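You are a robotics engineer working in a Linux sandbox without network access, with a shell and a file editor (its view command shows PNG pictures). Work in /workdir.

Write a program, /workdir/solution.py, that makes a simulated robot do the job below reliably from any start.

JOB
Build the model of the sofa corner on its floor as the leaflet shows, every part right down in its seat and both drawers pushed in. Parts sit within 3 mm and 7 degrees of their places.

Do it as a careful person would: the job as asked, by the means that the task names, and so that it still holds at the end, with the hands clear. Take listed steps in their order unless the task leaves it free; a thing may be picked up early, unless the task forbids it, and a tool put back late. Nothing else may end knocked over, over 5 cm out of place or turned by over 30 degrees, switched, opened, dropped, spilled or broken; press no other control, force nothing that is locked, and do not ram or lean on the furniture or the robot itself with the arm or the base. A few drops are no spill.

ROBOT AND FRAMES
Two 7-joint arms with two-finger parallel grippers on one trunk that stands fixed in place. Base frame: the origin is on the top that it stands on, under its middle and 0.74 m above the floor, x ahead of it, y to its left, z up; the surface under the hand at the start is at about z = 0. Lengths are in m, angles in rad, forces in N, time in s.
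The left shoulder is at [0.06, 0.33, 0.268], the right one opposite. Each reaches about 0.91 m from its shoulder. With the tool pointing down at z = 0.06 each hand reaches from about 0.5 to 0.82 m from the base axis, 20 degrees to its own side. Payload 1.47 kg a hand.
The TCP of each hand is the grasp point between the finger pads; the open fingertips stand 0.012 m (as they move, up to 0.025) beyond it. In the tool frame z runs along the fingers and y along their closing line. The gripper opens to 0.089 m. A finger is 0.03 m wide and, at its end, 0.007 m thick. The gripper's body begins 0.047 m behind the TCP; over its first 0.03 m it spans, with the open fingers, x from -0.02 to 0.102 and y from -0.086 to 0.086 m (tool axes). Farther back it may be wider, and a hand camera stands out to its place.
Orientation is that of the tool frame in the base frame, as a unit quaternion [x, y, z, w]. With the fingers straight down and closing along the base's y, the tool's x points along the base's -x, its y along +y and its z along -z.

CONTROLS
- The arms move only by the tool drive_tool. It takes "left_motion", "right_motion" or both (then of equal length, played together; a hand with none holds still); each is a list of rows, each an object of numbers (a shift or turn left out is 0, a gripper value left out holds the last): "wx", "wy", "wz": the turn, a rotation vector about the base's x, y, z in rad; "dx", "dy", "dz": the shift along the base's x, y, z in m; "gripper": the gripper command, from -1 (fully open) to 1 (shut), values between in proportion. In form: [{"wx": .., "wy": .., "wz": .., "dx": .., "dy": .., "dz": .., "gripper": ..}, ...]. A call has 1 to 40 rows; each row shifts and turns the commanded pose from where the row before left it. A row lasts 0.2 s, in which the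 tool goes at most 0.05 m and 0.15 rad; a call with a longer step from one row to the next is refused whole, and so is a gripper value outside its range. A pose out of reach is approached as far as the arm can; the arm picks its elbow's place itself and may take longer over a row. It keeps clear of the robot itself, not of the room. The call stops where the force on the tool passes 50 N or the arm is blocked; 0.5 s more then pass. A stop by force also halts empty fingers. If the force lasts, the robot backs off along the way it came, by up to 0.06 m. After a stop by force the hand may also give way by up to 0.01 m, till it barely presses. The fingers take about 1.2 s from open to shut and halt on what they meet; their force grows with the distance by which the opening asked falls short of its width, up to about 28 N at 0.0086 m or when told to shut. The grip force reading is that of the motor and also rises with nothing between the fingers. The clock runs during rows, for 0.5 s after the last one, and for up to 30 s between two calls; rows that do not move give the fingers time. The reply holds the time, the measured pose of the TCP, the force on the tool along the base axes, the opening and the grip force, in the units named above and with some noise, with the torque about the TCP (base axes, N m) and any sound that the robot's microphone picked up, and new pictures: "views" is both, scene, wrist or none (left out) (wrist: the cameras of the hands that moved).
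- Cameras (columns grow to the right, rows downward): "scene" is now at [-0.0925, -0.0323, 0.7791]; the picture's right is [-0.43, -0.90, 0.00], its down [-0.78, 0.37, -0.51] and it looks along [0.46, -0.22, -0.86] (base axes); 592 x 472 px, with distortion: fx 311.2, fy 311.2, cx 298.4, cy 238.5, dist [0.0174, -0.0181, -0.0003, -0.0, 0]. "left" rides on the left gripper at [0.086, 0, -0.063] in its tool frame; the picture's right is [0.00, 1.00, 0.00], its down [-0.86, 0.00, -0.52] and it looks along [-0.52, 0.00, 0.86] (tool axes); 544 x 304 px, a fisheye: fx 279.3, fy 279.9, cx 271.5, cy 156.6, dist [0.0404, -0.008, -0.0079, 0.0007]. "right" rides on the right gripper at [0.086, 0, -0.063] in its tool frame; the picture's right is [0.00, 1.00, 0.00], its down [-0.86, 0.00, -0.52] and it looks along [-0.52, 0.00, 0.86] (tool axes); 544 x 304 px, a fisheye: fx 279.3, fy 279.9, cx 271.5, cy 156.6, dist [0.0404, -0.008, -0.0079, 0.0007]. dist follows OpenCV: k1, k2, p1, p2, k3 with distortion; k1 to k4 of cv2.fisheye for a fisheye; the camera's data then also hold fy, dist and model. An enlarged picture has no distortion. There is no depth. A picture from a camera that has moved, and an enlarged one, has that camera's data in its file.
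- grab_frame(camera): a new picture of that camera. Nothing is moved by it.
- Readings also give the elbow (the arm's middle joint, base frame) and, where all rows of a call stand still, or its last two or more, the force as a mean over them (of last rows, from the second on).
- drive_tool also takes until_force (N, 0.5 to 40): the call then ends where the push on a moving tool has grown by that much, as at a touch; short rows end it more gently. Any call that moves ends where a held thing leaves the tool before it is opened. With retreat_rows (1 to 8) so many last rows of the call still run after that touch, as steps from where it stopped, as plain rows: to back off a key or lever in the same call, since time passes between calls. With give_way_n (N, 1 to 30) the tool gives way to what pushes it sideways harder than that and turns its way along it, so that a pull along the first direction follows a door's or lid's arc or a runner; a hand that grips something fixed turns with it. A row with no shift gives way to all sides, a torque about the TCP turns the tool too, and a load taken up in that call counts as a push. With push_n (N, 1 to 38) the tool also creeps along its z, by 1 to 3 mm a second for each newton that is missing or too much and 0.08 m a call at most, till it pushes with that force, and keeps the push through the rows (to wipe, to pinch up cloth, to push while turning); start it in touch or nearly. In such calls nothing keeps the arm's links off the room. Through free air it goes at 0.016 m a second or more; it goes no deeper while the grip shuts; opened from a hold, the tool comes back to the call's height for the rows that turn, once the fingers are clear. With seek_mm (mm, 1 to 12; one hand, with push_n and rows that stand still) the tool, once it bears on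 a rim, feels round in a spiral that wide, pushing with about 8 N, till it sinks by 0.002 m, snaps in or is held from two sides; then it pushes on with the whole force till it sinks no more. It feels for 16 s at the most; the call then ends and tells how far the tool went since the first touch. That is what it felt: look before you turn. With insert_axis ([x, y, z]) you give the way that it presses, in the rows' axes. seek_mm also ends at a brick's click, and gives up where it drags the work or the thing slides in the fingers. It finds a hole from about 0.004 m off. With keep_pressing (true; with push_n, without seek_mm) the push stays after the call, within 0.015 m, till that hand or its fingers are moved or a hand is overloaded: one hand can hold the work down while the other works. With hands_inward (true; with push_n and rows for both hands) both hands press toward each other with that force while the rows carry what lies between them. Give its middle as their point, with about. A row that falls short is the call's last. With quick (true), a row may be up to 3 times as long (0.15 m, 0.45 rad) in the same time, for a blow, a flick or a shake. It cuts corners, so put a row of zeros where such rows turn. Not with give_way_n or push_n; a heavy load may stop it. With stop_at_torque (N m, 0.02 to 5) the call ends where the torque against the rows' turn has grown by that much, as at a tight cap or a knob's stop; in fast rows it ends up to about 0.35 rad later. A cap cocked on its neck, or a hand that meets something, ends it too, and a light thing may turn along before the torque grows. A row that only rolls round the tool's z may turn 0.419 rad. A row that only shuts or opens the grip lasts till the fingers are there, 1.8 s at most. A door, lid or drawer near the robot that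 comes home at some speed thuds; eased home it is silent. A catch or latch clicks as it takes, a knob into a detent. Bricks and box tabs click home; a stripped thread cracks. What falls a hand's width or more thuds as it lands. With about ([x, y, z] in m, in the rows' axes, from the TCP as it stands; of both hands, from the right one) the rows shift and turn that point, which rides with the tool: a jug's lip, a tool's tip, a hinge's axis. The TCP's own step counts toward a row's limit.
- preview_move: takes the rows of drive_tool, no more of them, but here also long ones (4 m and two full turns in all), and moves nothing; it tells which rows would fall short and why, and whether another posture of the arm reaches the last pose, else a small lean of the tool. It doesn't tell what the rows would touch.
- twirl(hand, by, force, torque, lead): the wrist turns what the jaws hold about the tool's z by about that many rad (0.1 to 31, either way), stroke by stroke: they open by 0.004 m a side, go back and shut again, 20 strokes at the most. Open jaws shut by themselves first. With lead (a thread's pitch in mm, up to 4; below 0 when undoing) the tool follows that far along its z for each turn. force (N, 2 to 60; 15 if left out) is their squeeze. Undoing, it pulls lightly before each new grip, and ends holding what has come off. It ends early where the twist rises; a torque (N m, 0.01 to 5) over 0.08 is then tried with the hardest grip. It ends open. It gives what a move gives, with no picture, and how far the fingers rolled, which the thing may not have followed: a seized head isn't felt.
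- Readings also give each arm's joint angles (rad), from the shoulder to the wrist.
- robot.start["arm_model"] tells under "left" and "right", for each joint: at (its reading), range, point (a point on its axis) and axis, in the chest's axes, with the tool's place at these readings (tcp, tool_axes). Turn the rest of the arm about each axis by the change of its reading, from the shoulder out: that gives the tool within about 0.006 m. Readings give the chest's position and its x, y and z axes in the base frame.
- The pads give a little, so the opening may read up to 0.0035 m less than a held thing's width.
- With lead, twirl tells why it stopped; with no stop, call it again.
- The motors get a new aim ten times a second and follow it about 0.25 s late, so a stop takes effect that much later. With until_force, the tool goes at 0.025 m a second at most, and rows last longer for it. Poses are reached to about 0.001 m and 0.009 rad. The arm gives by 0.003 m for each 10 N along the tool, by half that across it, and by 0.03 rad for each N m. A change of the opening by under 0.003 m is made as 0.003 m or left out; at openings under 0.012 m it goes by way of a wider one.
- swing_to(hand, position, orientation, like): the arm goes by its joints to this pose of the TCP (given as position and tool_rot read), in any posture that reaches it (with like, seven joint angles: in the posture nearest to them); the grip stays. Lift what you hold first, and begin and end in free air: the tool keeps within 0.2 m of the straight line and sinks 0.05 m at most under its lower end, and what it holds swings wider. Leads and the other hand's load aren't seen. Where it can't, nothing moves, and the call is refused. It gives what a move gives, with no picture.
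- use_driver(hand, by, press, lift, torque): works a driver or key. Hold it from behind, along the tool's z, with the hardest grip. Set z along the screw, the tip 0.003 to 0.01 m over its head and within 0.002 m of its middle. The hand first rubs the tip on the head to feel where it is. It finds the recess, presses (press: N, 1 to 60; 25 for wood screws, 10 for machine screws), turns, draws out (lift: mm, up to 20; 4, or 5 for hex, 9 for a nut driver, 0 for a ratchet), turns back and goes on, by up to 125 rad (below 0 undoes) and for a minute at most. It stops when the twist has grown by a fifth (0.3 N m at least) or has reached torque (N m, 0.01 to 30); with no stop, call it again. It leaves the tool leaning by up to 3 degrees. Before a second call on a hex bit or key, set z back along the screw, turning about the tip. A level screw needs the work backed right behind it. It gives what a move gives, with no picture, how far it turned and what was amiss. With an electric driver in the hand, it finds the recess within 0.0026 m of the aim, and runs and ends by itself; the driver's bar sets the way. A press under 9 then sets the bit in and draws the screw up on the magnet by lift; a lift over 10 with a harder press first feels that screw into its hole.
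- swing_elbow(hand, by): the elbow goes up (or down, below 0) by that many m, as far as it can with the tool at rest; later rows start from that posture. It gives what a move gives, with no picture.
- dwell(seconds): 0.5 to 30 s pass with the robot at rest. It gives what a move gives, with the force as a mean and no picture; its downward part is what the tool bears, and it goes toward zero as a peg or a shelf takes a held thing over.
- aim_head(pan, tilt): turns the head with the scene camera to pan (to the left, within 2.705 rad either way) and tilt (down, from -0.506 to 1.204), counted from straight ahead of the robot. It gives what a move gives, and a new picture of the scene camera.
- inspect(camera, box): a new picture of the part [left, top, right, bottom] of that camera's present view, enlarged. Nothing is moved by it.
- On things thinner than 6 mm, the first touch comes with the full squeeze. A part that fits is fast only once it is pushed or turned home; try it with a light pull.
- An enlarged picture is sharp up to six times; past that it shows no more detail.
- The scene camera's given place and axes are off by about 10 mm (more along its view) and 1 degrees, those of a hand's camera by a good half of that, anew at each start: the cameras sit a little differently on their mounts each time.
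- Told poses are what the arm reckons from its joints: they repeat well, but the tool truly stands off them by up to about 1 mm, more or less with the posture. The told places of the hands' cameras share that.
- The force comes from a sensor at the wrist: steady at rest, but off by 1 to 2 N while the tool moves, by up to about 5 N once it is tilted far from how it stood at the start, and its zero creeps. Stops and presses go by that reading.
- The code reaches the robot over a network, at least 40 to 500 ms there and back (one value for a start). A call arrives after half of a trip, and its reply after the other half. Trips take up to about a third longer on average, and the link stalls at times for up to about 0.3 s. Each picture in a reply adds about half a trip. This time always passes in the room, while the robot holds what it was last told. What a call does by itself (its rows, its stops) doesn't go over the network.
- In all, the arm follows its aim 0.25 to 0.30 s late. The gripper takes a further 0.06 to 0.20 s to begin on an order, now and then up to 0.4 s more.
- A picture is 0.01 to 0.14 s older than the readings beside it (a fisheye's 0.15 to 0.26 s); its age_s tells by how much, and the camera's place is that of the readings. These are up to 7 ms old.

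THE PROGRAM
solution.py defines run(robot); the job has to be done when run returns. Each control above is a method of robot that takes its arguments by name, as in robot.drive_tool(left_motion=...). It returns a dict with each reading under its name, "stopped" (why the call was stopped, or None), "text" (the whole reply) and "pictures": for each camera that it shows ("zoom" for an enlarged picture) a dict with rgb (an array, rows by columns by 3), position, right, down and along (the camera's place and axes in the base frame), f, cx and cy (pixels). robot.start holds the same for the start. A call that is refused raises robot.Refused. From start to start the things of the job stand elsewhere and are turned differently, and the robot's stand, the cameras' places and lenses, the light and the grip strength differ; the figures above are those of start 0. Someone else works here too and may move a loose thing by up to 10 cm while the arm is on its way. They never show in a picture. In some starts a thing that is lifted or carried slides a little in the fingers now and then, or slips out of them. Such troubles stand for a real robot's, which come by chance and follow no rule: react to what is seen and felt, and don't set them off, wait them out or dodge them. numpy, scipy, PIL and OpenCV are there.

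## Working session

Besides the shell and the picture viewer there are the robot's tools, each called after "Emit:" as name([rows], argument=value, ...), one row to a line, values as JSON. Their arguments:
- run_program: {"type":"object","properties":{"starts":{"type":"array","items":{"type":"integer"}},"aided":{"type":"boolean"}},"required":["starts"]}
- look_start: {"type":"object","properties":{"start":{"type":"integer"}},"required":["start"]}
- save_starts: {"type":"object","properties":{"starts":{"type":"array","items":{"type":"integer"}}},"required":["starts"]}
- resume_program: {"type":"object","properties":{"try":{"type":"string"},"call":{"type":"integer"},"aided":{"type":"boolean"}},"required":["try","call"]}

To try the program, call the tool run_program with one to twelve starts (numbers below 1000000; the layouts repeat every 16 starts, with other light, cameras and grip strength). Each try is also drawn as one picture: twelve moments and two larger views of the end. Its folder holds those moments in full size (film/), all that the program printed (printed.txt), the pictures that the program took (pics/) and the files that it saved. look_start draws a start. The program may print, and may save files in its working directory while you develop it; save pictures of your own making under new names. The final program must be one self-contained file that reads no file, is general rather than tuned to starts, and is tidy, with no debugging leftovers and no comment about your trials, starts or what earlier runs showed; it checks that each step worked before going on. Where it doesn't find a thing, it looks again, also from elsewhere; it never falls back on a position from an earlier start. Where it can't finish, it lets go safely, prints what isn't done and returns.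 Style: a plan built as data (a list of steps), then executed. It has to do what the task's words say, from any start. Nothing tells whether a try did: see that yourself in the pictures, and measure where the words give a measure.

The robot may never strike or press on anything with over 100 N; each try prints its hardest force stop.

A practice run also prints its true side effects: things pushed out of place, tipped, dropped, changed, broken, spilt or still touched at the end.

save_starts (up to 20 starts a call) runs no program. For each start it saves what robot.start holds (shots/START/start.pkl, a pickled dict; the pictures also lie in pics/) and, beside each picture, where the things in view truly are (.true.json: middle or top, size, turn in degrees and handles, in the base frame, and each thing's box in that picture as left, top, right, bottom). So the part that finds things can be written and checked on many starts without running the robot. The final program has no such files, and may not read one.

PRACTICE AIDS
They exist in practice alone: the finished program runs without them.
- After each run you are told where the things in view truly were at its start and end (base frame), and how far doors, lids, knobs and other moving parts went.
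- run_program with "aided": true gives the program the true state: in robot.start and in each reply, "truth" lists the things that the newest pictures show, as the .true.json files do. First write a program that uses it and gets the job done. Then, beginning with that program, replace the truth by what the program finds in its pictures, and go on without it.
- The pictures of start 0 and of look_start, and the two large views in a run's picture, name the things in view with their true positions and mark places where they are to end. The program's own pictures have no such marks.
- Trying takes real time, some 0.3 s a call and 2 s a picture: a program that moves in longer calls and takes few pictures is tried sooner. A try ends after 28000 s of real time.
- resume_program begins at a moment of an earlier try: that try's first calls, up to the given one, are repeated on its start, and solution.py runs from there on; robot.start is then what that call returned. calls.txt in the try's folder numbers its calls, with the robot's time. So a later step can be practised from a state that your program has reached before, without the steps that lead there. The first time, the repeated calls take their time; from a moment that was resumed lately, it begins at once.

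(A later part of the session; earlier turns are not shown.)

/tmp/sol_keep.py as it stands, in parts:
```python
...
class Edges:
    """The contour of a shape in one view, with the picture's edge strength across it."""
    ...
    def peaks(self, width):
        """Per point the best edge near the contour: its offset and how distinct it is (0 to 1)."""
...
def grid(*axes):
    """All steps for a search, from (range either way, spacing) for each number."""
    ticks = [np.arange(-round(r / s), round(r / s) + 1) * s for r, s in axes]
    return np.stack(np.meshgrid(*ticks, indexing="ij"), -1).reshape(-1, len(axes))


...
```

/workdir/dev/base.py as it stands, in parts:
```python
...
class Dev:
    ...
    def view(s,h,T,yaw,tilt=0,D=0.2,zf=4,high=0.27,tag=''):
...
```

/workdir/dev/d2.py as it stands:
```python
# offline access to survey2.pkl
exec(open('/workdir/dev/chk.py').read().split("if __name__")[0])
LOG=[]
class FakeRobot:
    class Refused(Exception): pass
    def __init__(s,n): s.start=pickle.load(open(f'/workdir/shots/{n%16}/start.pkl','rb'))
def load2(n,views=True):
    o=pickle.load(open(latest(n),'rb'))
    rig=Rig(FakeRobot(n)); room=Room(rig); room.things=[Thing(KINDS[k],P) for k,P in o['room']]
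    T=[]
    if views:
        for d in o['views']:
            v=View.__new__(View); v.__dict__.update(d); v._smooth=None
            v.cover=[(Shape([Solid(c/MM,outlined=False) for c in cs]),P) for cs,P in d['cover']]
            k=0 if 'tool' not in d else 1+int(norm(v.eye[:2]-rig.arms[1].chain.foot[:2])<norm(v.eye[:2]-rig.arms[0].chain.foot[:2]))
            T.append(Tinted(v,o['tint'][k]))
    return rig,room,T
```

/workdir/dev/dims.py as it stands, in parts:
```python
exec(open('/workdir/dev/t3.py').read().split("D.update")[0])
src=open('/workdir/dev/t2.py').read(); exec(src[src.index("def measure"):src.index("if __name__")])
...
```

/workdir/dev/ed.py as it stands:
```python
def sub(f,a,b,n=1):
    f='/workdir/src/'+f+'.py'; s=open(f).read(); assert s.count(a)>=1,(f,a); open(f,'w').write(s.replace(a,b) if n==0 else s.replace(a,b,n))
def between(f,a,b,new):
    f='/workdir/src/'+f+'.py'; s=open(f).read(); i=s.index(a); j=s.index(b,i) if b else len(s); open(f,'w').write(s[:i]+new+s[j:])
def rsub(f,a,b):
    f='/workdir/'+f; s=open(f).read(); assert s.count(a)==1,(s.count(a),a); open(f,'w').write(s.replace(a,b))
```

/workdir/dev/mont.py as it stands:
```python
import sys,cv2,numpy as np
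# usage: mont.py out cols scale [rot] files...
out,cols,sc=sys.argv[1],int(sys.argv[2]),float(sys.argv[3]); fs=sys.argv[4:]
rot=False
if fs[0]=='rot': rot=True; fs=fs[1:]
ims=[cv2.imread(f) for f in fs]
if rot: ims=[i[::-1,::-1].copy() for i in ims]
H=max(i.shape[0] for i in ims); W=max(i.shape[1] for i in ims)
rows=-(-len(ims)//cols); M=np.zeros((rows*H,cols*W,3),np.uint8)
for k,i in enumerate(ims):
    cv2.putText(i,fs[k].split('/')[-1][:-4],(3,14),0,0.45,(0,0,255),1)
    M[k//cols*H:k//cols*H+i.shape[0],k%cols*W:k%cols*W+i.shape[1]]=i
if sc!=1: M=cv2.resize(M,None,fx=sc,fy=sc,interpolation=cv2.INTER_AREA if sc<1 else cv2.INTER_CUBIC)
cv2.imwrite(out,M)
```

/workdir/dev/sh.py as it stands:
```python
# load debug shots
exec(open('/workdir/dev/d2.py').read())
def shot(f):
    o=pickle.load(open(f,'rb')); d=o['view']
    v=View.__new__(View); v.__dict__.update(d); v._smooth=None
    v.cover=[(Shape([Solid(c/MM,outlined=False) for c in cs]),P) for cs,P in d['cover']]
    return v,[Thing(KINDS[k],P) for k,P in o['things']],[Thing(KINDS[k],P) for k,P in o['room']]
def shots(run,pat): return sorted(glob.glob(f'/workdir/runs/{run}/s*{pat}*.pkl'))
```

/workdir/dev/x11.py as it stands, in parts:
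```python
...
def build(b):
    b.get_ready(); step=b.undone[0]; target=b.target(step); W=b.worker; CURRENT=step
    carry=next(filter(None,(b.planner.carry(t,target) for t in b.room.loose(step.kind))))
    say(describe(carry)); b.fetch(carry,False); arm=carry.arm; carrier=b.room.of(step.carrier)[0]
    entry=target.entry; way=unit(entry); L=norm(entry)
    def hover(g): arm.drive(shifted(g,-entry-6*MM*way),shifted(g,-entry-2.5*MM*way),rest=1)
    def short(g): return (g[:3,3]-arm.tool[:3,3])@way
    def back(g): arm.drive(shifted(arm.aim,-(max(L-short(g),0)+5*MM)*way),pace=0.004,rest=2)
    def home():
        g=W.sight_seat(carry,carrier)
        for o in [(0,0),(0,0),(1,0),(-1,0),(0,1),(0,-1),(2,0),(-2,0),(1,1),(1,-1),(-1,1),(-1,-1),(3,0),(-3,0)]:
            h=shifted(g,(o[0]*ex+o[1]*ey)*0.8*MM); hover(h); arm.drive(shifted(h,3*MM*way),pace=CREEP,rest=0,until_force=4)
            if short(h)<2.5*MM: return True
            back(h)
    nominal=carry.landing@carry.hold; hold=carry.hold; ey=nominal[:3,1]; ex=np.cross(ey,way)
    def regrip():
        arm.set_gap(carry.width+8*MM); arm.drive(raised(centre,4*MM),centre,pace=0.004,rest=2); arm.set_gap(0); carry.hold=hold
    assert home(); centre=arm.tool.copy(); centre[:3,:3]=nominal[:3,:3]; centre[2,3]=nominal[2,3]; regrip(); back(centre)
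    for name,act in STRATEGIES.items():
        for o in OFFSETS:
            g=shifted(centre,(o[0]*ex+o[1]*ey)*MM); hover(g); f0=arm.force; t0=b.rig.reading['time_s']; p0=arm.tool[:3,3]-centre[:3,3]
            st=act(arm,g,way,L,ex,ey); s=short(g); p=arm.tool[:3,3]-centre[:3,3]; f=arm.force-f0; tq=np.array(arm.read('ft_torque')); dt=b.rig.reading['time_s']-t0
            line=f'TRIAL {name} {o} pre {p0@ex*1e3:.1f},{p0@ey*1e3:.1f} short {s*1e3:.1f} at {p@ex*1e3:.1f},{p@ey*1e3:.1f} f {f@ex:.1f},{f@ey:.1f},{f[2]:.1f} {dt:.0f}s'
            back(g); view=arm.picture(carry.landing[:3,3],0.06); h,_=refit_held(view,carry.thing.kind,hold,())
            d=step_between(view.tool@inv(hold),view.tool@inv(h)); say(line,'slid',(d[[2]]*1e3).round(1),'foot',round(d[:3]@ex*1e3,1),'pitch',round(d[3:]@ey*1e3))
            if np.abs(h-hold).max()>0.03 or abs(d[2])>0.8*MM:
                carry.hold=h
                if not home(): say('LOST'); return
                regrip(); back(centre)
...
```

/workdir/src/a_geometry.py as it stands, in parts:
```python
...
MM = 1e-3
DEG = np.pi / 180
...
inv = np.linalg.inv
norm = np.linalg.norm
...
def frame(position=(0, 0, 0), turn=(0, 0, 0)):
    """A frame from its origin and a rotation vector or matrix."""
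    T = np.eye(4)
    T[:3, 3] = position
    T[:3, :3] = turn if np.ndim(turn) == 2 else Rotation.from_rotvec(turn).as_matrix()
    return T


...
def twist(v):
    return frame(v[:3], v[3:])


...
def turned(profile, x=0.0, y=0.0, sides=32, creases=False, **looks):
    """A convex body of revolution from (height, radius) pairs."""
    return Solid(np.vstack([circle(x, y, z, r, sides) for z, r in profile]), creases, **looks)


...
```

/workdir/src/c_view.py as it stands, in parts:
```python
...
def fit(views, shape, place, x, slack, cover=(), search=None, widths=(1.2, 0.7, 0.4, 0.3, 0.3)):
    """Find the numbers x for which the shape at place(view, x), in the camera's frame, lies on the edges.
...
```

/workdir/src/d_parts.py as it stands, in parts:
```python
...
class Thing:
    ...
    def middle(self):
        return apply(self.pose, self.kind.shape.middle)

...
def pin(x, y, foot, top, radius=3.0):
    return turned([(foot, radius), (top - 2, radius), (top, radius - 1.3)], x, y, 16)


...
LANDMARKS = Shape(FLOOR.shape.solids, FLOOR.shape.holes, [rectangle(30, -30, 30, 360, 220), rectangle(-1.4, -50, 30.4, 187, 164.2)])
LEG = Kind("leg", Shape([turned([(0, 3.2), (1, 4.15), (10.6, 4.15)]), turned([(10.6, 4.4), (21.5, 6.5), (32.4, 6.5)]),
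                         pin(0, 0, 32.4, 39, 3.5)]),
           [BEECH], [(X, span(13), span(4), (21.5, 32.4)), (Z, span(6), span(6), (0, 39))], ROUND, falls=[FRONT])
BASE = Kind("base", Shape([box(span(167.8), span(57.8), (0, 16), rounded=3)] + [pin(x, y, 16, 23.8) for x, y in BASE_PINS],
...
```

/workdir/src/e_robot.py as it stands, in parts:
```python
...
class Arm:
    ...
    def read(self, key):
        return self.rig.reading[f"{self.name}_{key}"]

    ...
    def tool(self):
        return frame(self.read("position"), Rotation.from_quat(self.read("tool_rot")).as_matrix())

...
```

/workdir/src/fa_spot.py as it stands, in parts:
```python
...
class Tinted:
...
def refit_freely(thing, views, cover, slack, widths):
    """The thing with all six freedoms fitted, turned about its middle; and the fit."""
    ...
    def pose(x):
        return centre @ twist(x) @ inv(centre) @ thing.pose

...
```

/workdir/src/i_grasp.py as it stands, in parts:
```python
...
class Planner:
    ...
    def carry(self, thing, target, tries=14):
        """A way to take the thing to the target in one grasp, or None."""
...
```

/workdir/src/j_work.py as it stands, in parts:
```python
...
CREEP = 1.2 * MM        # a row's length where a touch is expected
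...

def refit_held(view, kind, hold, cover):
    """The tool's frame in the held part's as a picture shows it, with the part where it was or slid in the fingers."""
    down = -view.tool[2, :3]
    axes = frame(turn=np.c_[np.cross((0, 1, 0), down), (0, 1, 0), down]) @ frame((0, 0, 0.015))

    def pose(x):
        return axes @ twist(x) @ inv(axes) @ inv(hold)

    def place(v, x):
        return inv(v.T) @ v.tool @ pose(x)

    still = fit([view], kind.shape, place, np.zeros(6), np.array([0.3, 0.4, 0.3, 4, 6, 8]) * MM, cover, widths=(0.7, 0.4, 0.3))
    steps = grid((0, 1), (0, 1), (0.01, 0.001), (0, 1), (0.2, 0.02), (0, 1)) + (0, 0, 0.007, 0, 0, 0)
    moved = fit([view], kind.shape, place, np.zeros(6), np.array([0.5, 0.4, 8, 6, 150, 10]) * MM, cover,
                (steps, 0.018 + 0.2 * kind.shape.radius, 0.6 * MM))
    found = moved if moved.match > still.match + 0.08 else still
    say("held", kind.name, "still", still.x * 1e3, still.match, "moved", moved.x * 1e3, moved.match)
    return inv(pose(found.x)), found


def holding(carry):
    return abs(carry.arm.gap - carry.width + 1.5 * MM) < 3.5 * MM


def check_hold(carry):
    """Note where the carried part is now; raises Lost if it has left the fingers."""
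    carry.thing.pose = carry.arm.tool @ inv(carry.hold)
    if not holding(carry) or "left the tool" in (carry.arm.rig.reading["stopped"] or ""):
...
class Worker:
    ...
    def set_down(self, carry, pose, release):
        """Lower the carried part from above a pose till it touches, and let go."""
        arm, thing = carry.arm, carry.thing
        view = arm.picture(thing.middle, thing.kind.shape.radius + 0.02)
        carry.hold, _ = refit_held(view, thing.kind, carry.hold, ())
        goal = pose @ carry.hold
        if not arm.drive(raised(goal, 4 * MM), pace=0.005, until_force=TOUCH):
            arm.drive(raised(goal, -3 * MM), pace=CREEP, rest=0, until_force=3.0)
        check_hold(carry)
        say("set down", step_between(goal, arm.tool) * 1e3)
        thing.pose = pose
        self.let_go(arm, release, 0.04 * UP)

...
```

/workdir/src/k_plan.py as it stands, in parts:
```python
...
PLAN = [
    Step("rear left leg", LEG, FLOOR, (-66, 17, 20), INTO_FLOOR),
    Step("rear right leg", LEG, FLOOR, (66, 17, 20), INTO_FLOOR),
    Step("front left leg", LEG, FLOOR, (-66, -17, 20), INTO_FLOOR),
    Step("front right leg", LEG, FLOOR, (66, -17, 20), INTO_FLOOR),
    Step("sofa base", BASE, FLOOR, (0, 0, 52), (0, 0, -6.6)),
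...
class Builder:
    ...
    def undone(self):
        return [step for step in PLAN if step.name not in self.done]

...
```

View /workdir/pics/m.png

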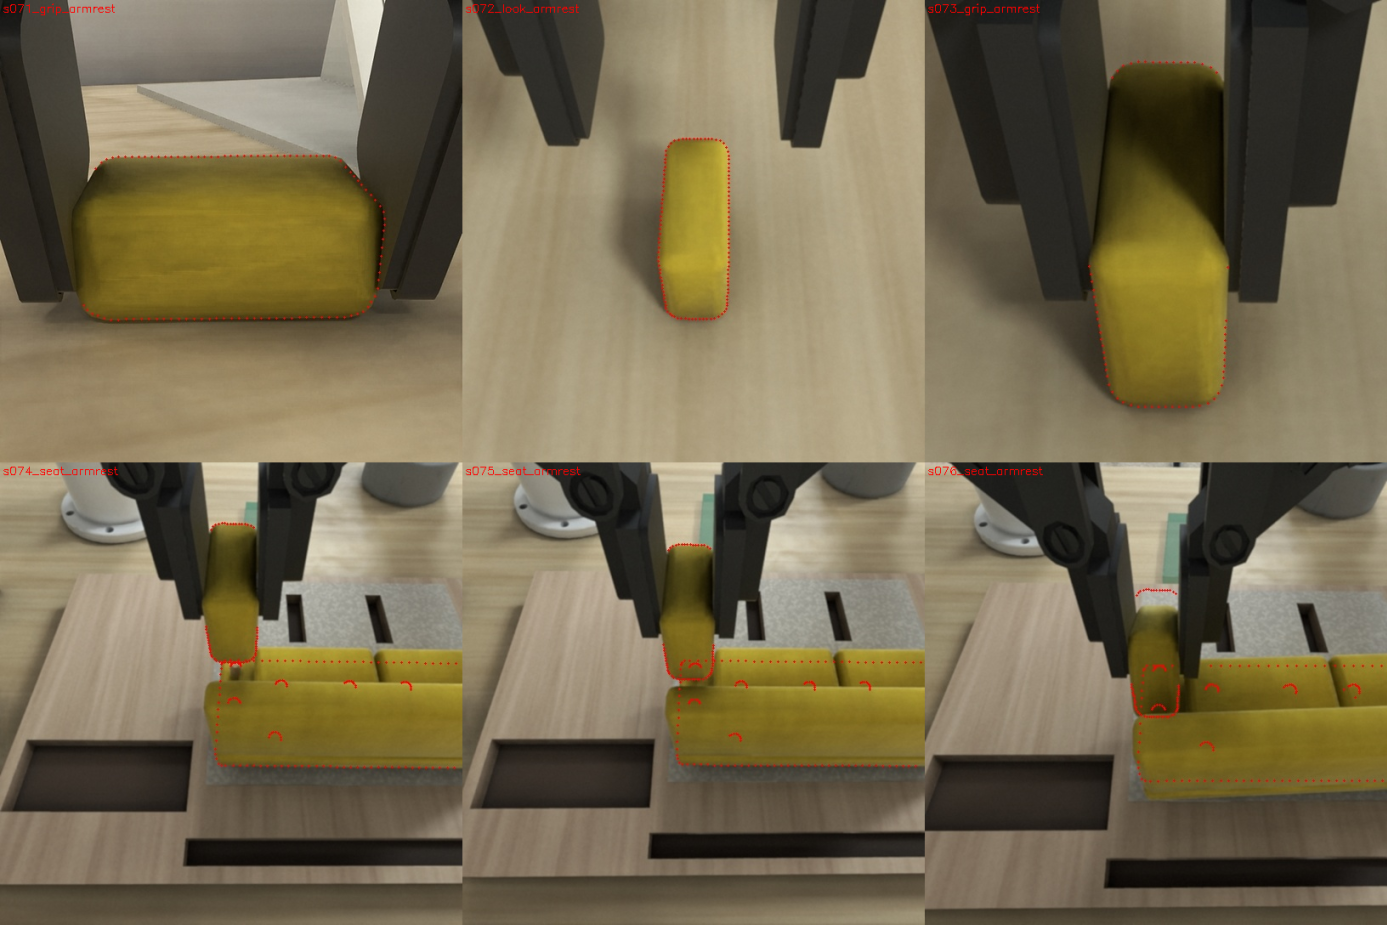

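```bash
cd /workdir && cat > dev/stat4.py <<'EOF'
import sys,glob,re
import numpy as np
tot=0
for run in sys.argv[1:]:
    for d in sorted(glob.glob(f'runs/{run}_start*')):
        try: L=open(d+'/log.txt').read().split('\n')
        except FileNotFoundError: continue
        first=False
        for i,l in enumerate(L):
            if l.startswith(('carry','detour')): first=True; carry=l[:8]+' '+re.search(r'w\d+ t-?\d+/-?\d+',l).group(0)
            if l.startswith('held') and first:
                first=False; tot+=1
                m=re.match(r'held (.*) still \[(.*)\] (\S+) moved \[(.*)\] (\S+)',l); a,b=float(m[3]),float(m[5]); x=np.array(m[4].split(),float)
                if b>a+0.04 or b<0.7:
                    res=[]
                    for k in L[i+1:]:
                        if k.startswith('=='): break
                        if k.startswith('insert'): res.append(k.split()[3])
                        if k.startswith('TROUBLE'): res.append(k[8:40])
                    print(d[5:].replace('_start','/'),m[1],carry,a,b,'slide',x[2],'pitch',x[4],res[:5])
print(tot)
EOF
python dev/stat4.py 022 027 029 030 | grep -v '029/12 pad'
```

```text
022/0 pad carry L  w41 t-0/-0 0.78 0.94 slide -0.34 pitch -12.45 ['0.55']
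022/0 trestle carry R  w48 t-15/-15 0.78 0.84 slide -0.24 pitch -10.47 ['8.55', '9.83', '8.41']
022/0 lamp stand carry R  w12 t-0/-0 0.57 0.74 slide 0.63 pitch -7.67 ['-0.57']
022/2 leg carry R  w13 t-0/-0 0.93 0.99 slide 0.47 pitch -13.24 ['9.00', '0.19']
022/2 trestle carry R  w48 t-0/-0 0.38 0.86 slide 6.91 pitch -4.6 ['0.11']
022/2 trestle carry R  w48 t-30/-30 0.61 0.74 slide 0.0 pitch -12.46 ['9.96', '0.30']
022/4 leg carry L  w13 t-30/-30 0.59 0.9 slide 1.52 pitch -103.39 ['9.58', '0.45']
022/4 pad carry R  w41 t-30/-30 0.34 0.87 slide 5.48 pitch -13.94 ['0.10']
022/4 back carry L  w15 t0/0 0.93 0.98 slide -0.62 pitch 18.24 ['-0.11']
022/9 leg carry R  w13 t-15/-15 0.95 1.0 slide 0.46 pitch -22.87 ['-0.31']
022/9 trestle carry R  w48 t-0/-0 0.78 0.85 slide 0.29 pitch -9.17 ['9.22', '0.38']
022/9 drawer carry R  w12 t-0/-0 0.48 0.81 slide -0.34 pitch 27.57 ['-2.92']
027/1 leg carry L  w13 t-0/-0 0.85 0.99 slide 0.47 pitch -23.53 ['-0.30']
027/1 leg carry R  w13 t-0/-0 0.86 0.99 slide 0.41 pitch -30.13 ['-0.35']
027/1 leg carry R  w13 t-0/-0 0.8 0.99 slide 0.65 pitch -36.09 ['-0.26']
027/1 leg carry R  w13 t-0/-0 0.68 0.99 slide 0.14 pitch -30.25 ['-0.56']
027/1 back carry R  w15 t-0/-0 0.87 0.98 slide -1.39 pitch 11.84 ['1.48', 'the back is not to be seen in it']
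027/10 leg carry R  w13 t-0/-0 0.81 0.98 slide 0.53 pitch -28.88 ['8.12', '9.45', '-0.63']
027/10 leg carry L  w13 t-0/-0 0.84 0.97 slide 0.55 pitch -26.45 ['-0.29']
027/3 pad carry R  w41 t0/0 0.87 0.92 slide -0.37 pitch -5.19 ['-0.16']
027/3 back carry L  w15 t0/0 0.87 0.94 slide 0.32 pitch -15.24 ['-0.38']
027/3 trestle carry L  w48 t-30/-30 0.75 0.62 slide 0.01 pitch -36.26 ['-0.50']
027/3 table top carry L  w54 t-15/-15 0.84 0.89 slide -0.05 pitch -2.24 ['0.08']
027/3 lamp stand carry R  w12 t-0/-0 0.79 0.86 slide -0.05 pitch -7.1 ['-0.24']
027/5 leg carry R  w13 t-30/-30 0.9 0.99 slide 0.88 pitch -38.69 ['8.94', '8.90', '8.94']
027/5 leg carry R  w13 t-30/-30 0.86 0.94 slide 1.06 pitch -68.04 ['9.22', '9.12', '8.36']
027/5 back carry R  w15 t-0/-0 0.82 0.88 slide -1.02 pitch 0.15 ['-0.10']
027/6 leg carry R  w13 t-30/-30 0.85 0.99 slide 0.93 pitch -43.54 ['8.71', '8.68', '8.80']
027/6 leg carry R  w13 t-0/-0 0.82 0.99 slide -0.85 pitch -16.04 ['-1.15']
027/6 leg carry R  w13 t-0/-0 0.84 0.99 slide -0.8 pitch -18.37 ['8.14', '8.05', '-0.86']
027/6 pad carry R  w41 t0/0 0.71 0.92 slide -0.4 pitch -17.29 ['0.08']
027/6 pad carry L  w41 t-0/-0 0.79 0.94 slide -0.06 pitch -17.31 ['0.66']
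027/6 armrest detour L w41 t-0/-0 0.53 0.97 slide 1.35 pitch 63.03 []
027/8 leg carry R  w13 t-0/-0 0.9 0.99 slide 0.48 pitch -23.74 ['8.46', '8.57', '8.68']
027/8 lamp stand detour R w12 t7/7 0.59 0.85 slide 0.85 pitch -32.93 []
027/8 lamp stand carry L  w12 t-37/60 0.91 0.96 slide -1.14 pitch 21.43 ['0.18']
029/11 leg carry L  w13 t-0/-0 0.84 0.95 slide 0.34 pitch -20.55 ['-0.97']
029/11 leg carry L  w13 t-0/-0 0.78 0.99 slide -0.05 pitch -28.26 ['0.16']
029/11 leg carry L  w13 t-0/-0 0.91 0.99 slide 0.26 pitch -15.82 ['-0.56']
029/11 pad carry R  w41 t0/0 0.73 0.93 slide -0.31 pitch -14.13 ['0.15']
029/11 back carry R  w15 t-0/-0 0.94 0.99 slide -0.57 pitch 12.94 ['0.07']
029/11 sideboard carry R  w40 t0/0 0.38 0.89 slide 3.08 pitch 2.86 ['7.96', '0.10']
029/12 leg carry L  w13 t-15/-15 0.91 0.99 slide 0.53 pitch -26.36 ['8.62', '-0.32']
029/12 leg carry R  w13 t-0/-0 0.47 0.99 slide -2.05 pitch -11.02 ['0.21']
029/13 leg carry R  w13 t-30/-30 0.86 0.92 slide 1.33 pitch -31.82 ['8.79', '9.80', '8.72']
029/13 leg carry L  w13 t-0/-0 0.76 0.9 slide 0.03 pitch -30.23 ['0.13']
029/13 leg carry R  w13 t-15/-15 0.84 0.89 slide 0.42 pitch -18.02 ["the right hand can't deliver the"]
029/13 leg carry R  w13 t-15/-15 0.82 0.98 slide -0.05 pitch 0.52 ["the right hand can't deliver the"]
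029/13 leg carry R  w13 t-0/-0 0.84 0.95 slide -0.2 pitch -23.97 ['9.38', '0.09']
029/13 armrest carry L  w17 t-0/-0 0.87 0.99 slide 1.54 pitch -59.22 ['-0.79']
029/13 trestle carry R  w48 t-0/-0 0.69 0.78 slide 0.01 pitch -27.19 ['8.78', '9.09', '9.13']
029/13 drawer carry R  w12 t-0/-0 0.78 0.91 slide 0.61 pitch -13.46 ['-2.68']
029/14 leg carry R  w13 t-0/-0 0.85 0.99 slide 0.83 pitch -28.86 ['-0.48']
029/14 leg carry R  w13 t-0/-0 0.87 0.99 slide 0.34 pitch -26.34 ['8.63', '8.94', '8.18']
029/14 leg carry R  w13 t-0/-0 0.79 0.99 slide 0.14 pitch -31.39 ['9.09', '0.09']
029/15 leg carry R  w13 t-0/-0 0.83 0.97 slide 0.13 pitch -22.84 ['8.66', '0.00']
029/15 leg carry R  w13 t-30/-30 0.8 0.87 slide 1.52 pitch -97.14 ['0.35']
029/15 leg carry R  w13 t-30/-30 0.91 0.99 slide 1.82 pitch -71.69 ['-0.05']
029/15 back carry L  w15 t0/0 0.9 0.96 slide -0.96 pitch 15.78 ['-0.62']
029/7 pad carry L  w41 t-0/-0 0.74 0.92 slide 0.61 pitch -35.61 ['0.05']
029/7 back carry L  w15 t0/0 0.92 0.97 slide -0.69 pitch 14.85 ['-0.10']
030/0 leg carry L  w13 t-0/-0 0.93 0.99 slide 0.35 pitch -20.24 ['0.04']
030/0 leg detour L w13 t-7/-7 0.79 0.97 slide 0.27 pitch 25.15 []
030/0 armrest detour R w32 t0/0 0.92 0.98 slide 0.49 pitch -17.69 []
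030/0 trestle carry R  w48 t-15/-15 0.74 0.8 slide -0.01 pitch -9.15 ['-0.08']
030/0 window carry R  w12 t-0/-0 0.51 0.76 slide 0.45 pitch 81.42 ['20.58', '21.58', '20.19', '13.53', "the right hand can't seat the wi"]
030/0 window carry R  w12 t-0/-0 0.89 1.0 slide 0.34 pitch -127.37 ['15.71', '15.29', '14.80', '14.08', "the right hand can't seat the wi"]
030/0 window carry R  w12 t-30/-30 0.84 1.0 slide -6.2 pitch -43.73 ['-2.16']
030/13 leg carry L  w13 t-0/-0 0.81 0.99 slide 0.32 pitch -20.51 ['8.04', '-0.36']
030/13 leg carry L  w13 t53/-30 0.75 0.85 slide 1.83 pitch -58.91 ['-0.42']
030/13 armrest carry L  w17 t-0/-0 0.8 0.98 slide 1.78 pitch -75.54 ['6.92', '7.58', '10.22', '9.77', "the left hand can't seat the arm"]
030/13 trestle detour R w48 t0/0 0.81 0.87 slide 0.5 pitch 6.92 []
030/13 trestle carry R  w48 t60/-30 0.8 0.85 slide 1.12 pitch -34.91 ['0.34']
030/13 lampshade carry L  w36 t32/-60 0.68 0.66 slide 0.13 pitch -45.88 ['-0.88']
030/14 leg carry R  w13 t-0/-0 0.78 0.99 slide 0.06 pitch -32.25 ['9.02', '0.28']
030/14 leg carry R  w13 t-0/-0 0.83 0.99 slide 0.36 pitch -30.45 ['9.71', '8.62', '8.87']
030/14 leg carry R  w13 t53/-30 0.83 0.99 slide 1.89 pitch -60.85 ['8.02', '9.48', '9.30', 'the leg is not to be seen in its']
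030/14 leg carry R  w13 t-0/-0 0.81 0.99 slide 0.73 pitch -19.02 ['10.79', '9.39', '9.15', '8.32', 'the leg is not to be seen in its']
030/14 leg carry R  w13 t53/-30 0.79 0.94 slide 2.52 pitch -80.25 ['8.99', '9.06', '9.16', 'the leg is not to be seen in its']
030/14 leg carry L  w13 t53/-30 0.86 0.94 slide 1.86 pitch -61.99 ['8.66', '9.49', '8.90', '8.85', 'the leg is not to be seen in its']
030/14 leg carry R  w13 t53/-30 0.85 0.97 slide 1.95 pitch -64.46 ['0.21']
030/14 trestle carry R  w12 t-30/-30 0.77 0.82 slide -0.72 pitch -36.33 ['0.40']
030/14 lamp stand carry R  w12 t36/-60 0.4 0.64 slide 4.23 pitch -88.83 ['7.35', '7.73', '8.03', '7.34', 'the lamp stand is not to be seen']
030/4 leg carry R  w13 t53/-30 0.77 0.93 slide 2.62 pitch -89.36 ['0.25']
030/4 back carry L  w15 t0/0 0.93 0.99 slide -0.81 pitch 16.97 ['0.35']
030/4 lamp stand carry L  w12 t-0/-0 0.78 0.89 slide -0.89 pitch 5.28 ['0.97']
030/4 drawer carry R  w12 t-0/-0 0.73 0.87 slide 0.55 pitch -12.85 ['-3.10']
030/4 drawer carry R  w12 t-0/-0 0.74 0.79 slide 0.08 pitch -5.27 ['-2.86']
388
```

```bash
cd /workdir && cat > dev/t3.py <<'EOF'
exec(open('/workdir/dev/sh.py').read())
from collections import defaultdict
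def cases(kind,tag):
    for run in ['027_start*','029_start*','030_start*']:
        for g in shots(run,'_grip_'+kind):
            d,b=g.rsplit('/',1); n=int(b[1:4]); s=glob.glob(f'{d}/s{n+1:03d}_seat_{kind}.pkl')
            if not s: continue
            v,th,room=shot(g)
            if th[0].pose[2,2]<0.99: continue
            hold=inv(th[0].pose)@v.tool
            if tag=='seat': v,_,room=shot(s[0])
            yield g,v,Thing(th[0].kind,v.tool@inv(hold)),hold,room
if __name__=='__main__':
  for tag in ('grip','seat'):
    acc=defaultdict(list)
    for g,v,t,hold,room in cases('leg',tag):
        tilt=int(round(np.arcsin(v.tool[2,0])/DEG/15)*15)
        e=Edges(v,t.kind.shape,inv(v.T)@t.pose,1.5*MM); off,cl=e.peaks(max(0.6*MM*e.scale,1)); off=off/e.scale/MM
        for name,sel in (('foot end',(e.points[:,2]<1.1*MM)&(np.abs(e.normal[:,1])>0.85)),('pin top',(e.points[:,2]>37*MM)&(np.abs(e.normal[:,1])>0.85)),
                         ('shoulder',(np.abs(e.points[:,2]-32.4*MM)<0.1*MM)&(np.abs(e.normal[:,1])>0.6)),('foot side',(e.points[:,2]>2*MM)&(e.points[:,2]<10*MM)),
                         ('cone',(e.points[:,2]>12*MM)&(e.points[:,2]<20*MM)),('pin side',(e.points[:,2]>33*MM)&(e.points[:,2]<37*MM))):
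            sel=sel&(cl>0.5)
            if sel.sum(): acc[tilt,name].append(np.median(off[sel]))
    for k in sorted(acc): print(tag,k,len(acc[k]),'%.2f sd %.2f'%(np.median(acc[k]),np.std(acc[k])))
EOF
python dev/t3.py
```

```text
grip (-30, 'cone') 7 -0.10 sd 0.13
grip (-30, 'foot end') 7 0.02 sd 0.03
grip (-30, 'foot side') 7 -0.03 sd 0.03
grip (-30, 'pin side') 7 -0.00 sd 0.29
grip (-30, 'pin top') 7 -0.00 sd 0.16
grip (-30, 'shoulder') 7 -0.35 sd 0.10
grip (-15, 'cone') 4 -0.14 sd 0.04
grip (-15, 'foot end') 4 -0.02 sd 0.02
grip (-15, 'foot side') 4 -0.01 sd 0.04
grip (-15, 'pin side') 4 0.01 sd 0.02
grip (-15, 'pin top') 4 -0.15 sd 0.06
grip (-15, 'shoulder') 4 -0.37 sd 0.03
grip (0, 'cone') 45 -0.16 sd 0.06
grip (0, 'foot end') 45 -0.05 sd 0.07
grip (0, 'foot side') 45 -0.05 sd 0.06
grip (0, 'pin side') 45 -0.01 sd 0.13
grip (0, 'pin top') 45 -0.06 sd 0.12
grip (0, 'shoulder') 45 -0.20 sd 0.10
grip (15, 'cone') 3 -0.07 sd 0.05
grip (15, 'foot end') 3 -0.04 sd 0.07
grip (15, 'foot side') 3 0.05 sd 0.02
grip (15, 'pin side') 3 -0.26 sd 0.22
grip (15, 'pin top') 2 0.06 sd 0.15
grip (15, 'shoulder') 3 -0.04 sd 0.05
seat (-30, 'cone') 7 -0.22 sd 0.13
seat (-30, 'foot end') 7 -0.02 sd 0.62
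seat (-30, 'foot side') 7 -0.12 sd 0.07
seat (-30, 'pin side') 7 -0.14 sd 0.06
seat (-30, 'pin top') 7 -0.29 sd 0.33
seat (-30, 'shoulder') 7 -0.44 sd 0.17
seat (-15, 'cone') 4 -0.22 sd 0.12
seat (-15, 'foot end') 4 -0.07 sd 0.05
seat (-15, 'foot side') 4 -0.12 sd 0.07
seat (-15, 'pin side') 4 -0.10 sd 0.08
seat (-15, 'pin top') 4 -0.26 sd 0.20
seat (-15, 'shoulder') 4 -0.51 sd 0.18
seat (0, 'cone') 45 -0.24 sd 0.11
seat (0, 'foot end') 45 -0.23 sd 0.22
seat (0, 'foot side') 45 -0.11 sd 0.06
seat (0, 'pin side') 45 -0.07 sd 0.13
seat (0, 'pin top') 45 -0.26 sd 0.28
seat (0, 'shoulder') 45 -0.35 sd 0.21
seat (15, 'cone') 3 -0.04 sd 0.13
seat (15, 'foot end') 3 0.01 sd 0.05
seat (15, 'foot side') 3 -0.13 sd 0.03
seat (15, 'pin side') 3 -0.02 sd 0.13
seat (15, 'pin top') 2 0.05 sd 0.02
seat (15, 'shoulder') 3 -0.11 sd 0.09
```

```bash
cd /workdir && cat dev/q7.py | head -40; cat > dev/t4.py <<'EOF'
exec(open('/workdir/dev/sh.py').read())
for kind in ['leg','lampstand','vase','lampshade']:
  for d in sorted(glob.glob('runs/0[23]*_start*')):
    fs=sorted(glob.glob(f'{d}/s*_again{kind}_*.pkl')); groups=[]
    for f in fs:
        n=int(f.rsplit('/',1)[1][1:4])
        if groups and n==groups[-1][-1][0]+1 and len(groups[-1])<3: groups[-1].append((n,f))
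        else: groups.append([(n,f)])
    for g in groups:
        S=[shot(f) for n,f in g]; views=[s[0] for s in S]
        for t in S[0][1][:1]:
            if t.kind.name.replace(' ','')!=kind or abs(t.pose[2,2])>0.7: continue
            cover=[(o.kind.shape,o.pose) for o in S[0][2] if norm(o.middle-t.middle)>1e-6]
            f,r=refit_freely(t,views,cover,(0.003,0.3),(2,1.3,1,0.7,0.5,0.4,0.3))
            print(kind,d[5:],g[0][0],'model %.3f z %.1f'%(t.pose[2,2],t.middle[2]*1e3),'fit %.3f z %.1f'%(f.pose[2,2],f.middle[2]*1e3),'match %.2f'%r.match)
EOF
python dev/t4.py
```

```text
exec(open('/workdir/dev/sh.py').read())
def say(*a): print(*a)
def tinted_of(fs,n):
    out=[]
    for f in fs:
        v,th,room=shot(f); out.append(v)
    fl=[t for t in room if t.kind is FLOOR][0]
    tint=table_tint(out,fl.pose)
    rig=Rig(FakeRobot(n)); R=Room(rig); R.things=room
    return [Tinted(v,tint) for v in out],R
if __name__=='__main__':
    T,R=tinted_of(shots('021_start2','again')[:3],2)
    t0=time.time(); 
    for t in discover(LEG,1,T,R,True): print(t.middle*1e3,t.pose[2,:3],yaw_of(t.pose)/DEG,t.info)
    print(time.time()-t0,[(round(m,2),(t.middle*1e3).round()) for m,t in LOG[-1][1]])
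leg 030_start0 11 model 0.114 z 6.2 fit 0.112 z 5.8 match 0.81
leg 030_start0 20 model 0.114 z 6.2 fit 0.171 z 5.9 match 0.81
leg 030_start13 19 model 0.114 z 36.2 fit 0.135 z 36.0 match 0.92
leg 030_start14 8 model 0.114 z 36.2 fit 0.110 z 36.5 match 0.97
leg 030_start14 19 model 0.114 z 6.2 fit 0.121 z 5.8 match 0.75
leg 030_start14 28 model 0.114 z 36.2 fit 0.155 z 35.8 match 0.96
leg 030_start14 42 model 0.114 z 36.2 fit 0.127 z 36.4 match 0.96
leg 030_start14 53 model 0.114 z 36.2 fit 0.131 z 35.5 match 0.34
leg 030_start14 57 model 0.114 z 36.2 fit 0.119 z 36.2 match 0.65
leg 030_start14 61 model 0.114 z 36.2 fit 0.200 z 36.3 match 0.86
leg 030_start14 65 model 0.114 z 36.2 fit 0.104 z 36.1 match 0.69
leg 030_start14 69 model 0.114 z 36.2 fit 0.175 z 36.2 match 0.84
leg 030_start14 74 model 0.114 z 6.2 fit 0.114 z 6.4 match 0.92
leg 030_start14 81 model 0.114 z 6.2 fit 0.143 z 6.0 match 0.92
leg 030_start14 94 model 0.114 z 36.2 fit 0.084 z 36.0 match 0.95
leg 030_start4 3 model 0.114 z 36.2 fit 0.123 z 35.6 match 0.93
leg 030_start4 13 model 0.114 z 6.2 fit 0.164 z 5.4 match 0.85
lampstand 030_start0 90 model -0.111 z 40.8 fit -0.103 z 40.6 match 0.53
lampstand 030_start14 115 model -0.111 z 10.8 fit -0.115 z 10.1 match 0.90
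vase 030_start13 138 model 0.000 z 9.5 fit 0.001 z 9.4 match 0.89
vase 030_start13 144 model 0.000 z 9.5 fit 0.018 z 7.7 match 0.85
lampshade 030_start13 121 model -0.033 z 17.5 fit 0.003 z 16.5 match 0.93
lampshade 030_start13 125 model -0.033 z 17.5 fit -0.000 z 16.3 match 0.93
```

```bash
cd /workdir && python - <<'EOF'
exec(open('/workdir/dev/ed.py').read())
between('j_work','def refit_held','def holding','''def refit_held(view, kind, hold, cover):
    """The tool's frame in the held part's as a picture shows it: where it was, slid down, or also tipped in the fingers.

    One picture tells a tip only roughly, so it has to speak clearly for one.
    """
    down = -view.tool[2, :3]
    axes = frame(turn=np.c_[np.cross((0, 1, 0), down), (0, 1, 0), down]) @ frame((0, 0, 0.015))

    def pose(x):
        return axes @ twist(x) @ inv(axes) @ inv(hold)

    def place(v, x):
        return inv(v.T) @ v.tool @ pose(x)

    best = fit([view], kind.shape, place, np.zeros(6), np.array([0.3, 0.4, 0.3, 4, 6, 8]) * MM, cover, widths=(0.7, 0.4, 0.3))
    notes = [best.match]
    for tip, margin in ((0.006, 0.15), (0.2, 0.25)):
        steps = grid((0, 1), (0, 1), (0.01, 0.001), (0, 1), (tip, 0.02), (0, 1)) + (0, 0, 0.007, 0, 0, 0)
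        moved = fit([view], kind.shape, place, np.zeros(6), [0.4 * MM, 0.4 * MM, 8 * MM, 0.005, tip, 0.008], cover,
                    (steps, 0.018 + tip * kind.shape.radius, 0.6 * MM))
        best = moved if moved.match > best.match + margin else best
        notes += [moved.x[[2, 4]] * 1e3, moved.match]
    say("held", kind.name, best.x * 1e3, *notes)
    return inv(pose(best.x))


''')
sub('j_work','carry.hold, _ = refit_held','carry.hold = refit_held',0)
sub('d_parts','turned([(10.6, 4.4), (21.5, 6.5), (32.4, 6.5)])','turned([(10.6, 4.3), (22.2, 6.5), (32.1, 6.5)])')
sub('d_parts','pin(0, 0, 32.4, 39, 3.5)','pin(0, 0, 32.1, 39, 3.5)')
sub('d_parts','(21.5, 32.4))','(22.2, 32.1))')
rsub('dev/x11.py',"step=b.undone[0]","step=next(s for s in PLAN if s.name==STEP)")
rsub('dev/x11.py',"h,_=refit_held(view,carry.thing.kind,hold,())","h=refit_held(view,carry.thing.kind,hold,())")
rsub('dev/x11.py',"pace=CREEP,rest=0,until_force=4)","pace=CREEP,rest=0,until_force=10)")
EOF
python dev/t3.py | grep '(0,'; grep -n -E '^(== (left trestle|lamp stand|sideboard)|carry.*w48)' runs/030_start14/log.txt | head -5
cat > dev/t5.py <<'EOF'
exec(open('/workdir/dev/t3.py').read().split("if __name__")[0])
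res=[]
def say(*a): res.append(a)
for kind in ['leg','armrest','pad','back','trestle','lampstand','sideboard','window','drawer','vase','lampshade','base','tabletop']:
    for g,v,t,hold,room in cases(kind,'seat'):
        me=min((o for o in room if o.kind is t.kind),key=lambda o:norm(o.middle-t.middle))
        refit_held(v,t.kind,hold,[(o.kind.shape,o.pose) for o in room if o is not me]); a=res[-1]
        if a[-1]>a[3]+0.15 or a[3]<0.6: print(g[14:].replace('_start','/'),a[2][[0,2,4]].round(1),round(a[3],2),a[4].round(1),round(a[5],2),a[6].round(1),round(a[7],2))
print(len(res))
EOF
python dev/t5.py
```

```text
grip (0, 'cone') 45 -0.05 sd 0.07
grip (0, 'foot end') 45 -0.05 sd 0.07
grip (0, 'foot side') 45 -0.05 sd 0.06
grip (0, 'pin side') 45 -0.01 sd 0.12
grip (0, 'pin top') 45 -0.06 sd 0.12
seat (0, 'cone') 45 -0.13 sd 0.11
seat (0, 'foot end') 45 -0.23 sd 0.22
seat (0, 'foot side') 45 -0.10 sd 0.05
seat (0, 'pin side') 45 -0.06 sd 0.12
seat (0, 'pin top') 45 -0.26 sd 0.28
240:== left trestle t 1911.50 1196
241:carry R from [ 311. -542.   25.] w48 t0/0 m9/9 h[0, 0, 17] so22
268:== lamp stand t 2011.50 1244
275:== lamp stand t 2038.20 1259
277:== lamp stand t 2072.20 1274
027/1/s014_grip_leg.pkl [ 0.1  0.1 -0.5] 0.8 [ 0.3 -0.4] 0.79 [  0.2 -30.3] 0.99
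027/6/s012_grip_leg.pkl [-0.1 -0.8 -1.5] 0.78 [-0.8 -1.5] 0.99 [ -0.9 -16.9] 0.99
029/12/s007_grip_leg.pkl [-0.2 -2.  -1.6] 0.51 [-2.  -1.6] 0.99 [ -2.1 -11.6] 0.99
029/13/s009_grip_leg.pkl [ 0.   0.1 -0.6] 0.8 [ 0.2 -0.4] 0.77 [  0. -31.] 0.97
030/14/s002_grip_leg.pkl [ 0.   0.1 -0.6] 0.8 [ 0.2 -0.5] 0.8 [  0.1 -33. ] 0.99
030/13/s073_grip_armrest.pkl [-0.2  0.6 -0.5] 0.8 [ 0.6 -0.5] 0.95 [  1.8 -81.5] 0.98
027/6/s026_grip_pad.pkl [-0.  -0.2 -1.1] 0.71 [-0.5  0.2] 0.72 [  0.  -26.7] 0.92
029/11/s033_grip_pad.pkl [-0.  -0.2 -1.6] 0.73 [-0.4 -1. ] 0.76 [ -0.2 -15.9] 0.93
029/12/s036_grip_pad.pkl [ 0.   0.  -0.8] 0.65 [1.  0.9] 0.8 [  1.9 -43.6] 0.89
029/12/s060_grip_pad.pkl [  0.1   1.2 -49.5] 0.65 [-0.2 -0.7] 0.65 [  1.2 -49.5] 0.91
029/12/s088_grip_pad.pkl [ 0.1  5.2 -4.1] 0.27 [ 5.2 -4.1] 0.88 [  5.3 -10.7] 0.88
029/12/s121_grip_pad.pkl [-0.   9.1  0.9] 0.26 [9.1 0.9] 0.85 [   6.  -116.1] 0.49
029/12/s128_grip_pad.pkl [-0.   1.6 -2.7] 0.29 [ 1.6 -2.7] 0.73 [  2.2 -25.9] 0.9
029/7/s028_grip_pad.pkl [-0.1 -0.2 -1. ] 0.74 [-0.3 -0.2] 0.77 [  0.7 -37.2] 0.9
029/11/s096_grip_sideboard.pkl [0.  3.  2.3] 0.38 [3.  2.3] 0.89 [3.1 2.9] 0.89
030/0/s137_grip_window.pkl [ -0.   -0.  132.4] 0.51 [-3.3  0.3] 0.68 [ -0.  132.4] 1.0
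030/0/s144_grip_window.pkl [-0.   2.  -0.1] 0.49 [ 2.  -0.1] 0.95 [ -2.3 -61.1] 0.99
030/0/s158_grip_window.pkl [-0.   0.  -1.1] 0.84 [-0.8 -1.4] 0.86 [ -5.6 -47.3] 1.0
257
```

```bash
cd /workdir && cat > dev/t6.py <<'EOF'
exec(open('/workdir/dev/t3.py').read().split("if __name__")[0])
for kind in ['leg','armrest','pad','back','trestle','lampstand','sideboard','window','drawer','vase','lampshade','base','tabletop']:
    S=[]
    for g,v,t,hold,room in list(cases(kind,'seat'))[:12]:
        down=-v.tool[2,:3]; axes=frame(turn=np.c_[np.cross((0,1,0),down),(0,1,0),down])@frame((0,0,0.015))
        r=fit([v],t.kind.shape,lambda v,x:inv(v.T)@v.tool@axes@twist(x)@inv(axes)@inv(hold),np.zeros(6),[0.4*MM,0.4*MM,8*MM,0.005,0.2,0.008],(),widths=(0.7,0.4,0.3))
        S.append((r.seen,r.spread[2]*1e3,r.spread[4]*1e3,r.x[2]*1e3,r.x[4]*1e3))
    S=np.array(S); print(kind,np.median(S,0).round(2),S[:,3].round(1),S[:,4].round(0))
EOF
python dev/t6.py; rm -f pics/m.png; python dev/mont.py pics/m.png 3 0.8 runs/030_start0/s13[678]*window.jpg
```

```text
leg [  0.66   0.42  16.09   0.27 -21.99] [0.4 0.4 0.6 0.2 0.4 0.4 0.1 0.1 0.1 0.3 0.2 0.1] [-21. -31. -35. -30. -25. -22. -17. -24. -21. -15. -20. -22.]
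armrest [  0.53   0.62  40.97   0.72 -28.52] [ 1.1  1.1  0.3  0.7 -0.6 -0.1  0.3 -1.   1.3  0.7  0.9  1.6] [-43. -40.  -8. -31.  39.  23.  -5.  56. -59. -26. -38. -66.]
pad [  0.74   0.36   9.38  -0.05 -12.99] [ 0.6  0.3 -0.3 -0.4 -0.2  0.  -0.1  0.2 -0.1  0.1 -0.1 -0.2] [-18. -12.  -7. -13. -10. -19. -25. -23.  -5.   0. -13. -16.]
back [ 0.61  0.8   9.3  -0.75 11.92] [-1.3 -1.   0.3 -1.  -0.9 -0.6 -0.6 -0.4 -0.6 -1.  -0.6 -1. ] [ 12.   9. -16.  -0.  13.  16.  13.   9.  12.  15.  17.  -3.]
trestle [ 0.87  0.22  6.73  0.03 -6.69] [-0.1  0.1 -0.   0.3  0.3 -0.1 -0.1  0.1 -0.2  0.   0.3  0. ] [-14. -10.  -3.  12. -23.  -5.  -5.  -9. -17.  -3. -16.  -3.]
lampstand [ 0.76  0.46  3.86 -0.3   2.57] [-0.  -0.2 -0.2 -0.4 -0.6  1.5 -0.4 -0.9] [  5.   5.   2.   2.   3. -16.   2.   5.]
sideboard [0.7  0.23 2.11 0.25 2.02] [ 0.2 -0.1  0.3  2.3  0.1 -0.   0.2  0.3  0.1  0.5  0.3] [ 2.  3.  1. 11.  4.  0.  2. -1.  4.  1.  2.]
window [ 0.33  1.95 24.64  0.57 -1.13] [ 0.7 -0.3  0.4  0.3  1.1  0.5  1.1 -2.3 -1.8  0.8  3.1  0.6] [ -1.   1.  -4.  -2.  -1.  -4.  -1.  33.  37.  19. -18.  -1.]
drawer [ 0.22  0.42  9.75  0.2  -5.11] [ 0.1 -0.   0.1  0.1  0.2  0.2  0.3  0.2  0.5  0.2  0.3  0.1] [ -4.   5.  -6.  -8.   7.   2.   8.  -7. -11.  -6. -14.   5.]
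vase [ 0.76  0.34 10.68  0.2  -1.83] [0.2 0.3 0.2 0.2 0.2 0.3 0.1 0.1 0.1 0.2 0.3] [ -2.   4.  -4.  -3.  -8.   4.  -4. -13.  -0.  -1.   4.]
lampshade [0.69 0.22 5.41 0.1  5.75] [ 0.1 -0.   0.2  0.2  0.1  0.   0.1] [5. 6. 8. 4. 7. 7. 4.]
base [ 0.76  0.15  2.63  0.22 -0.8 ] [-0.1  0.1  0.1  0.1  0.6  0.5  0.2  0.3  0.2  0.3 -0.1  0.6] [-2. -1. -2. -2.  3.  2. -1.  1. -1. -1. -1. -2.]
tabletop [ 0.86  0.18  3.27  0.11 -1.76] [-0.   0.   0.4  0.1  0.1  0.2  0.1  0.3  0.2  0.2 -0.4] [-2. -2.  1. -3. -3. -2. -2. -4. -1. -2. -2.]
```

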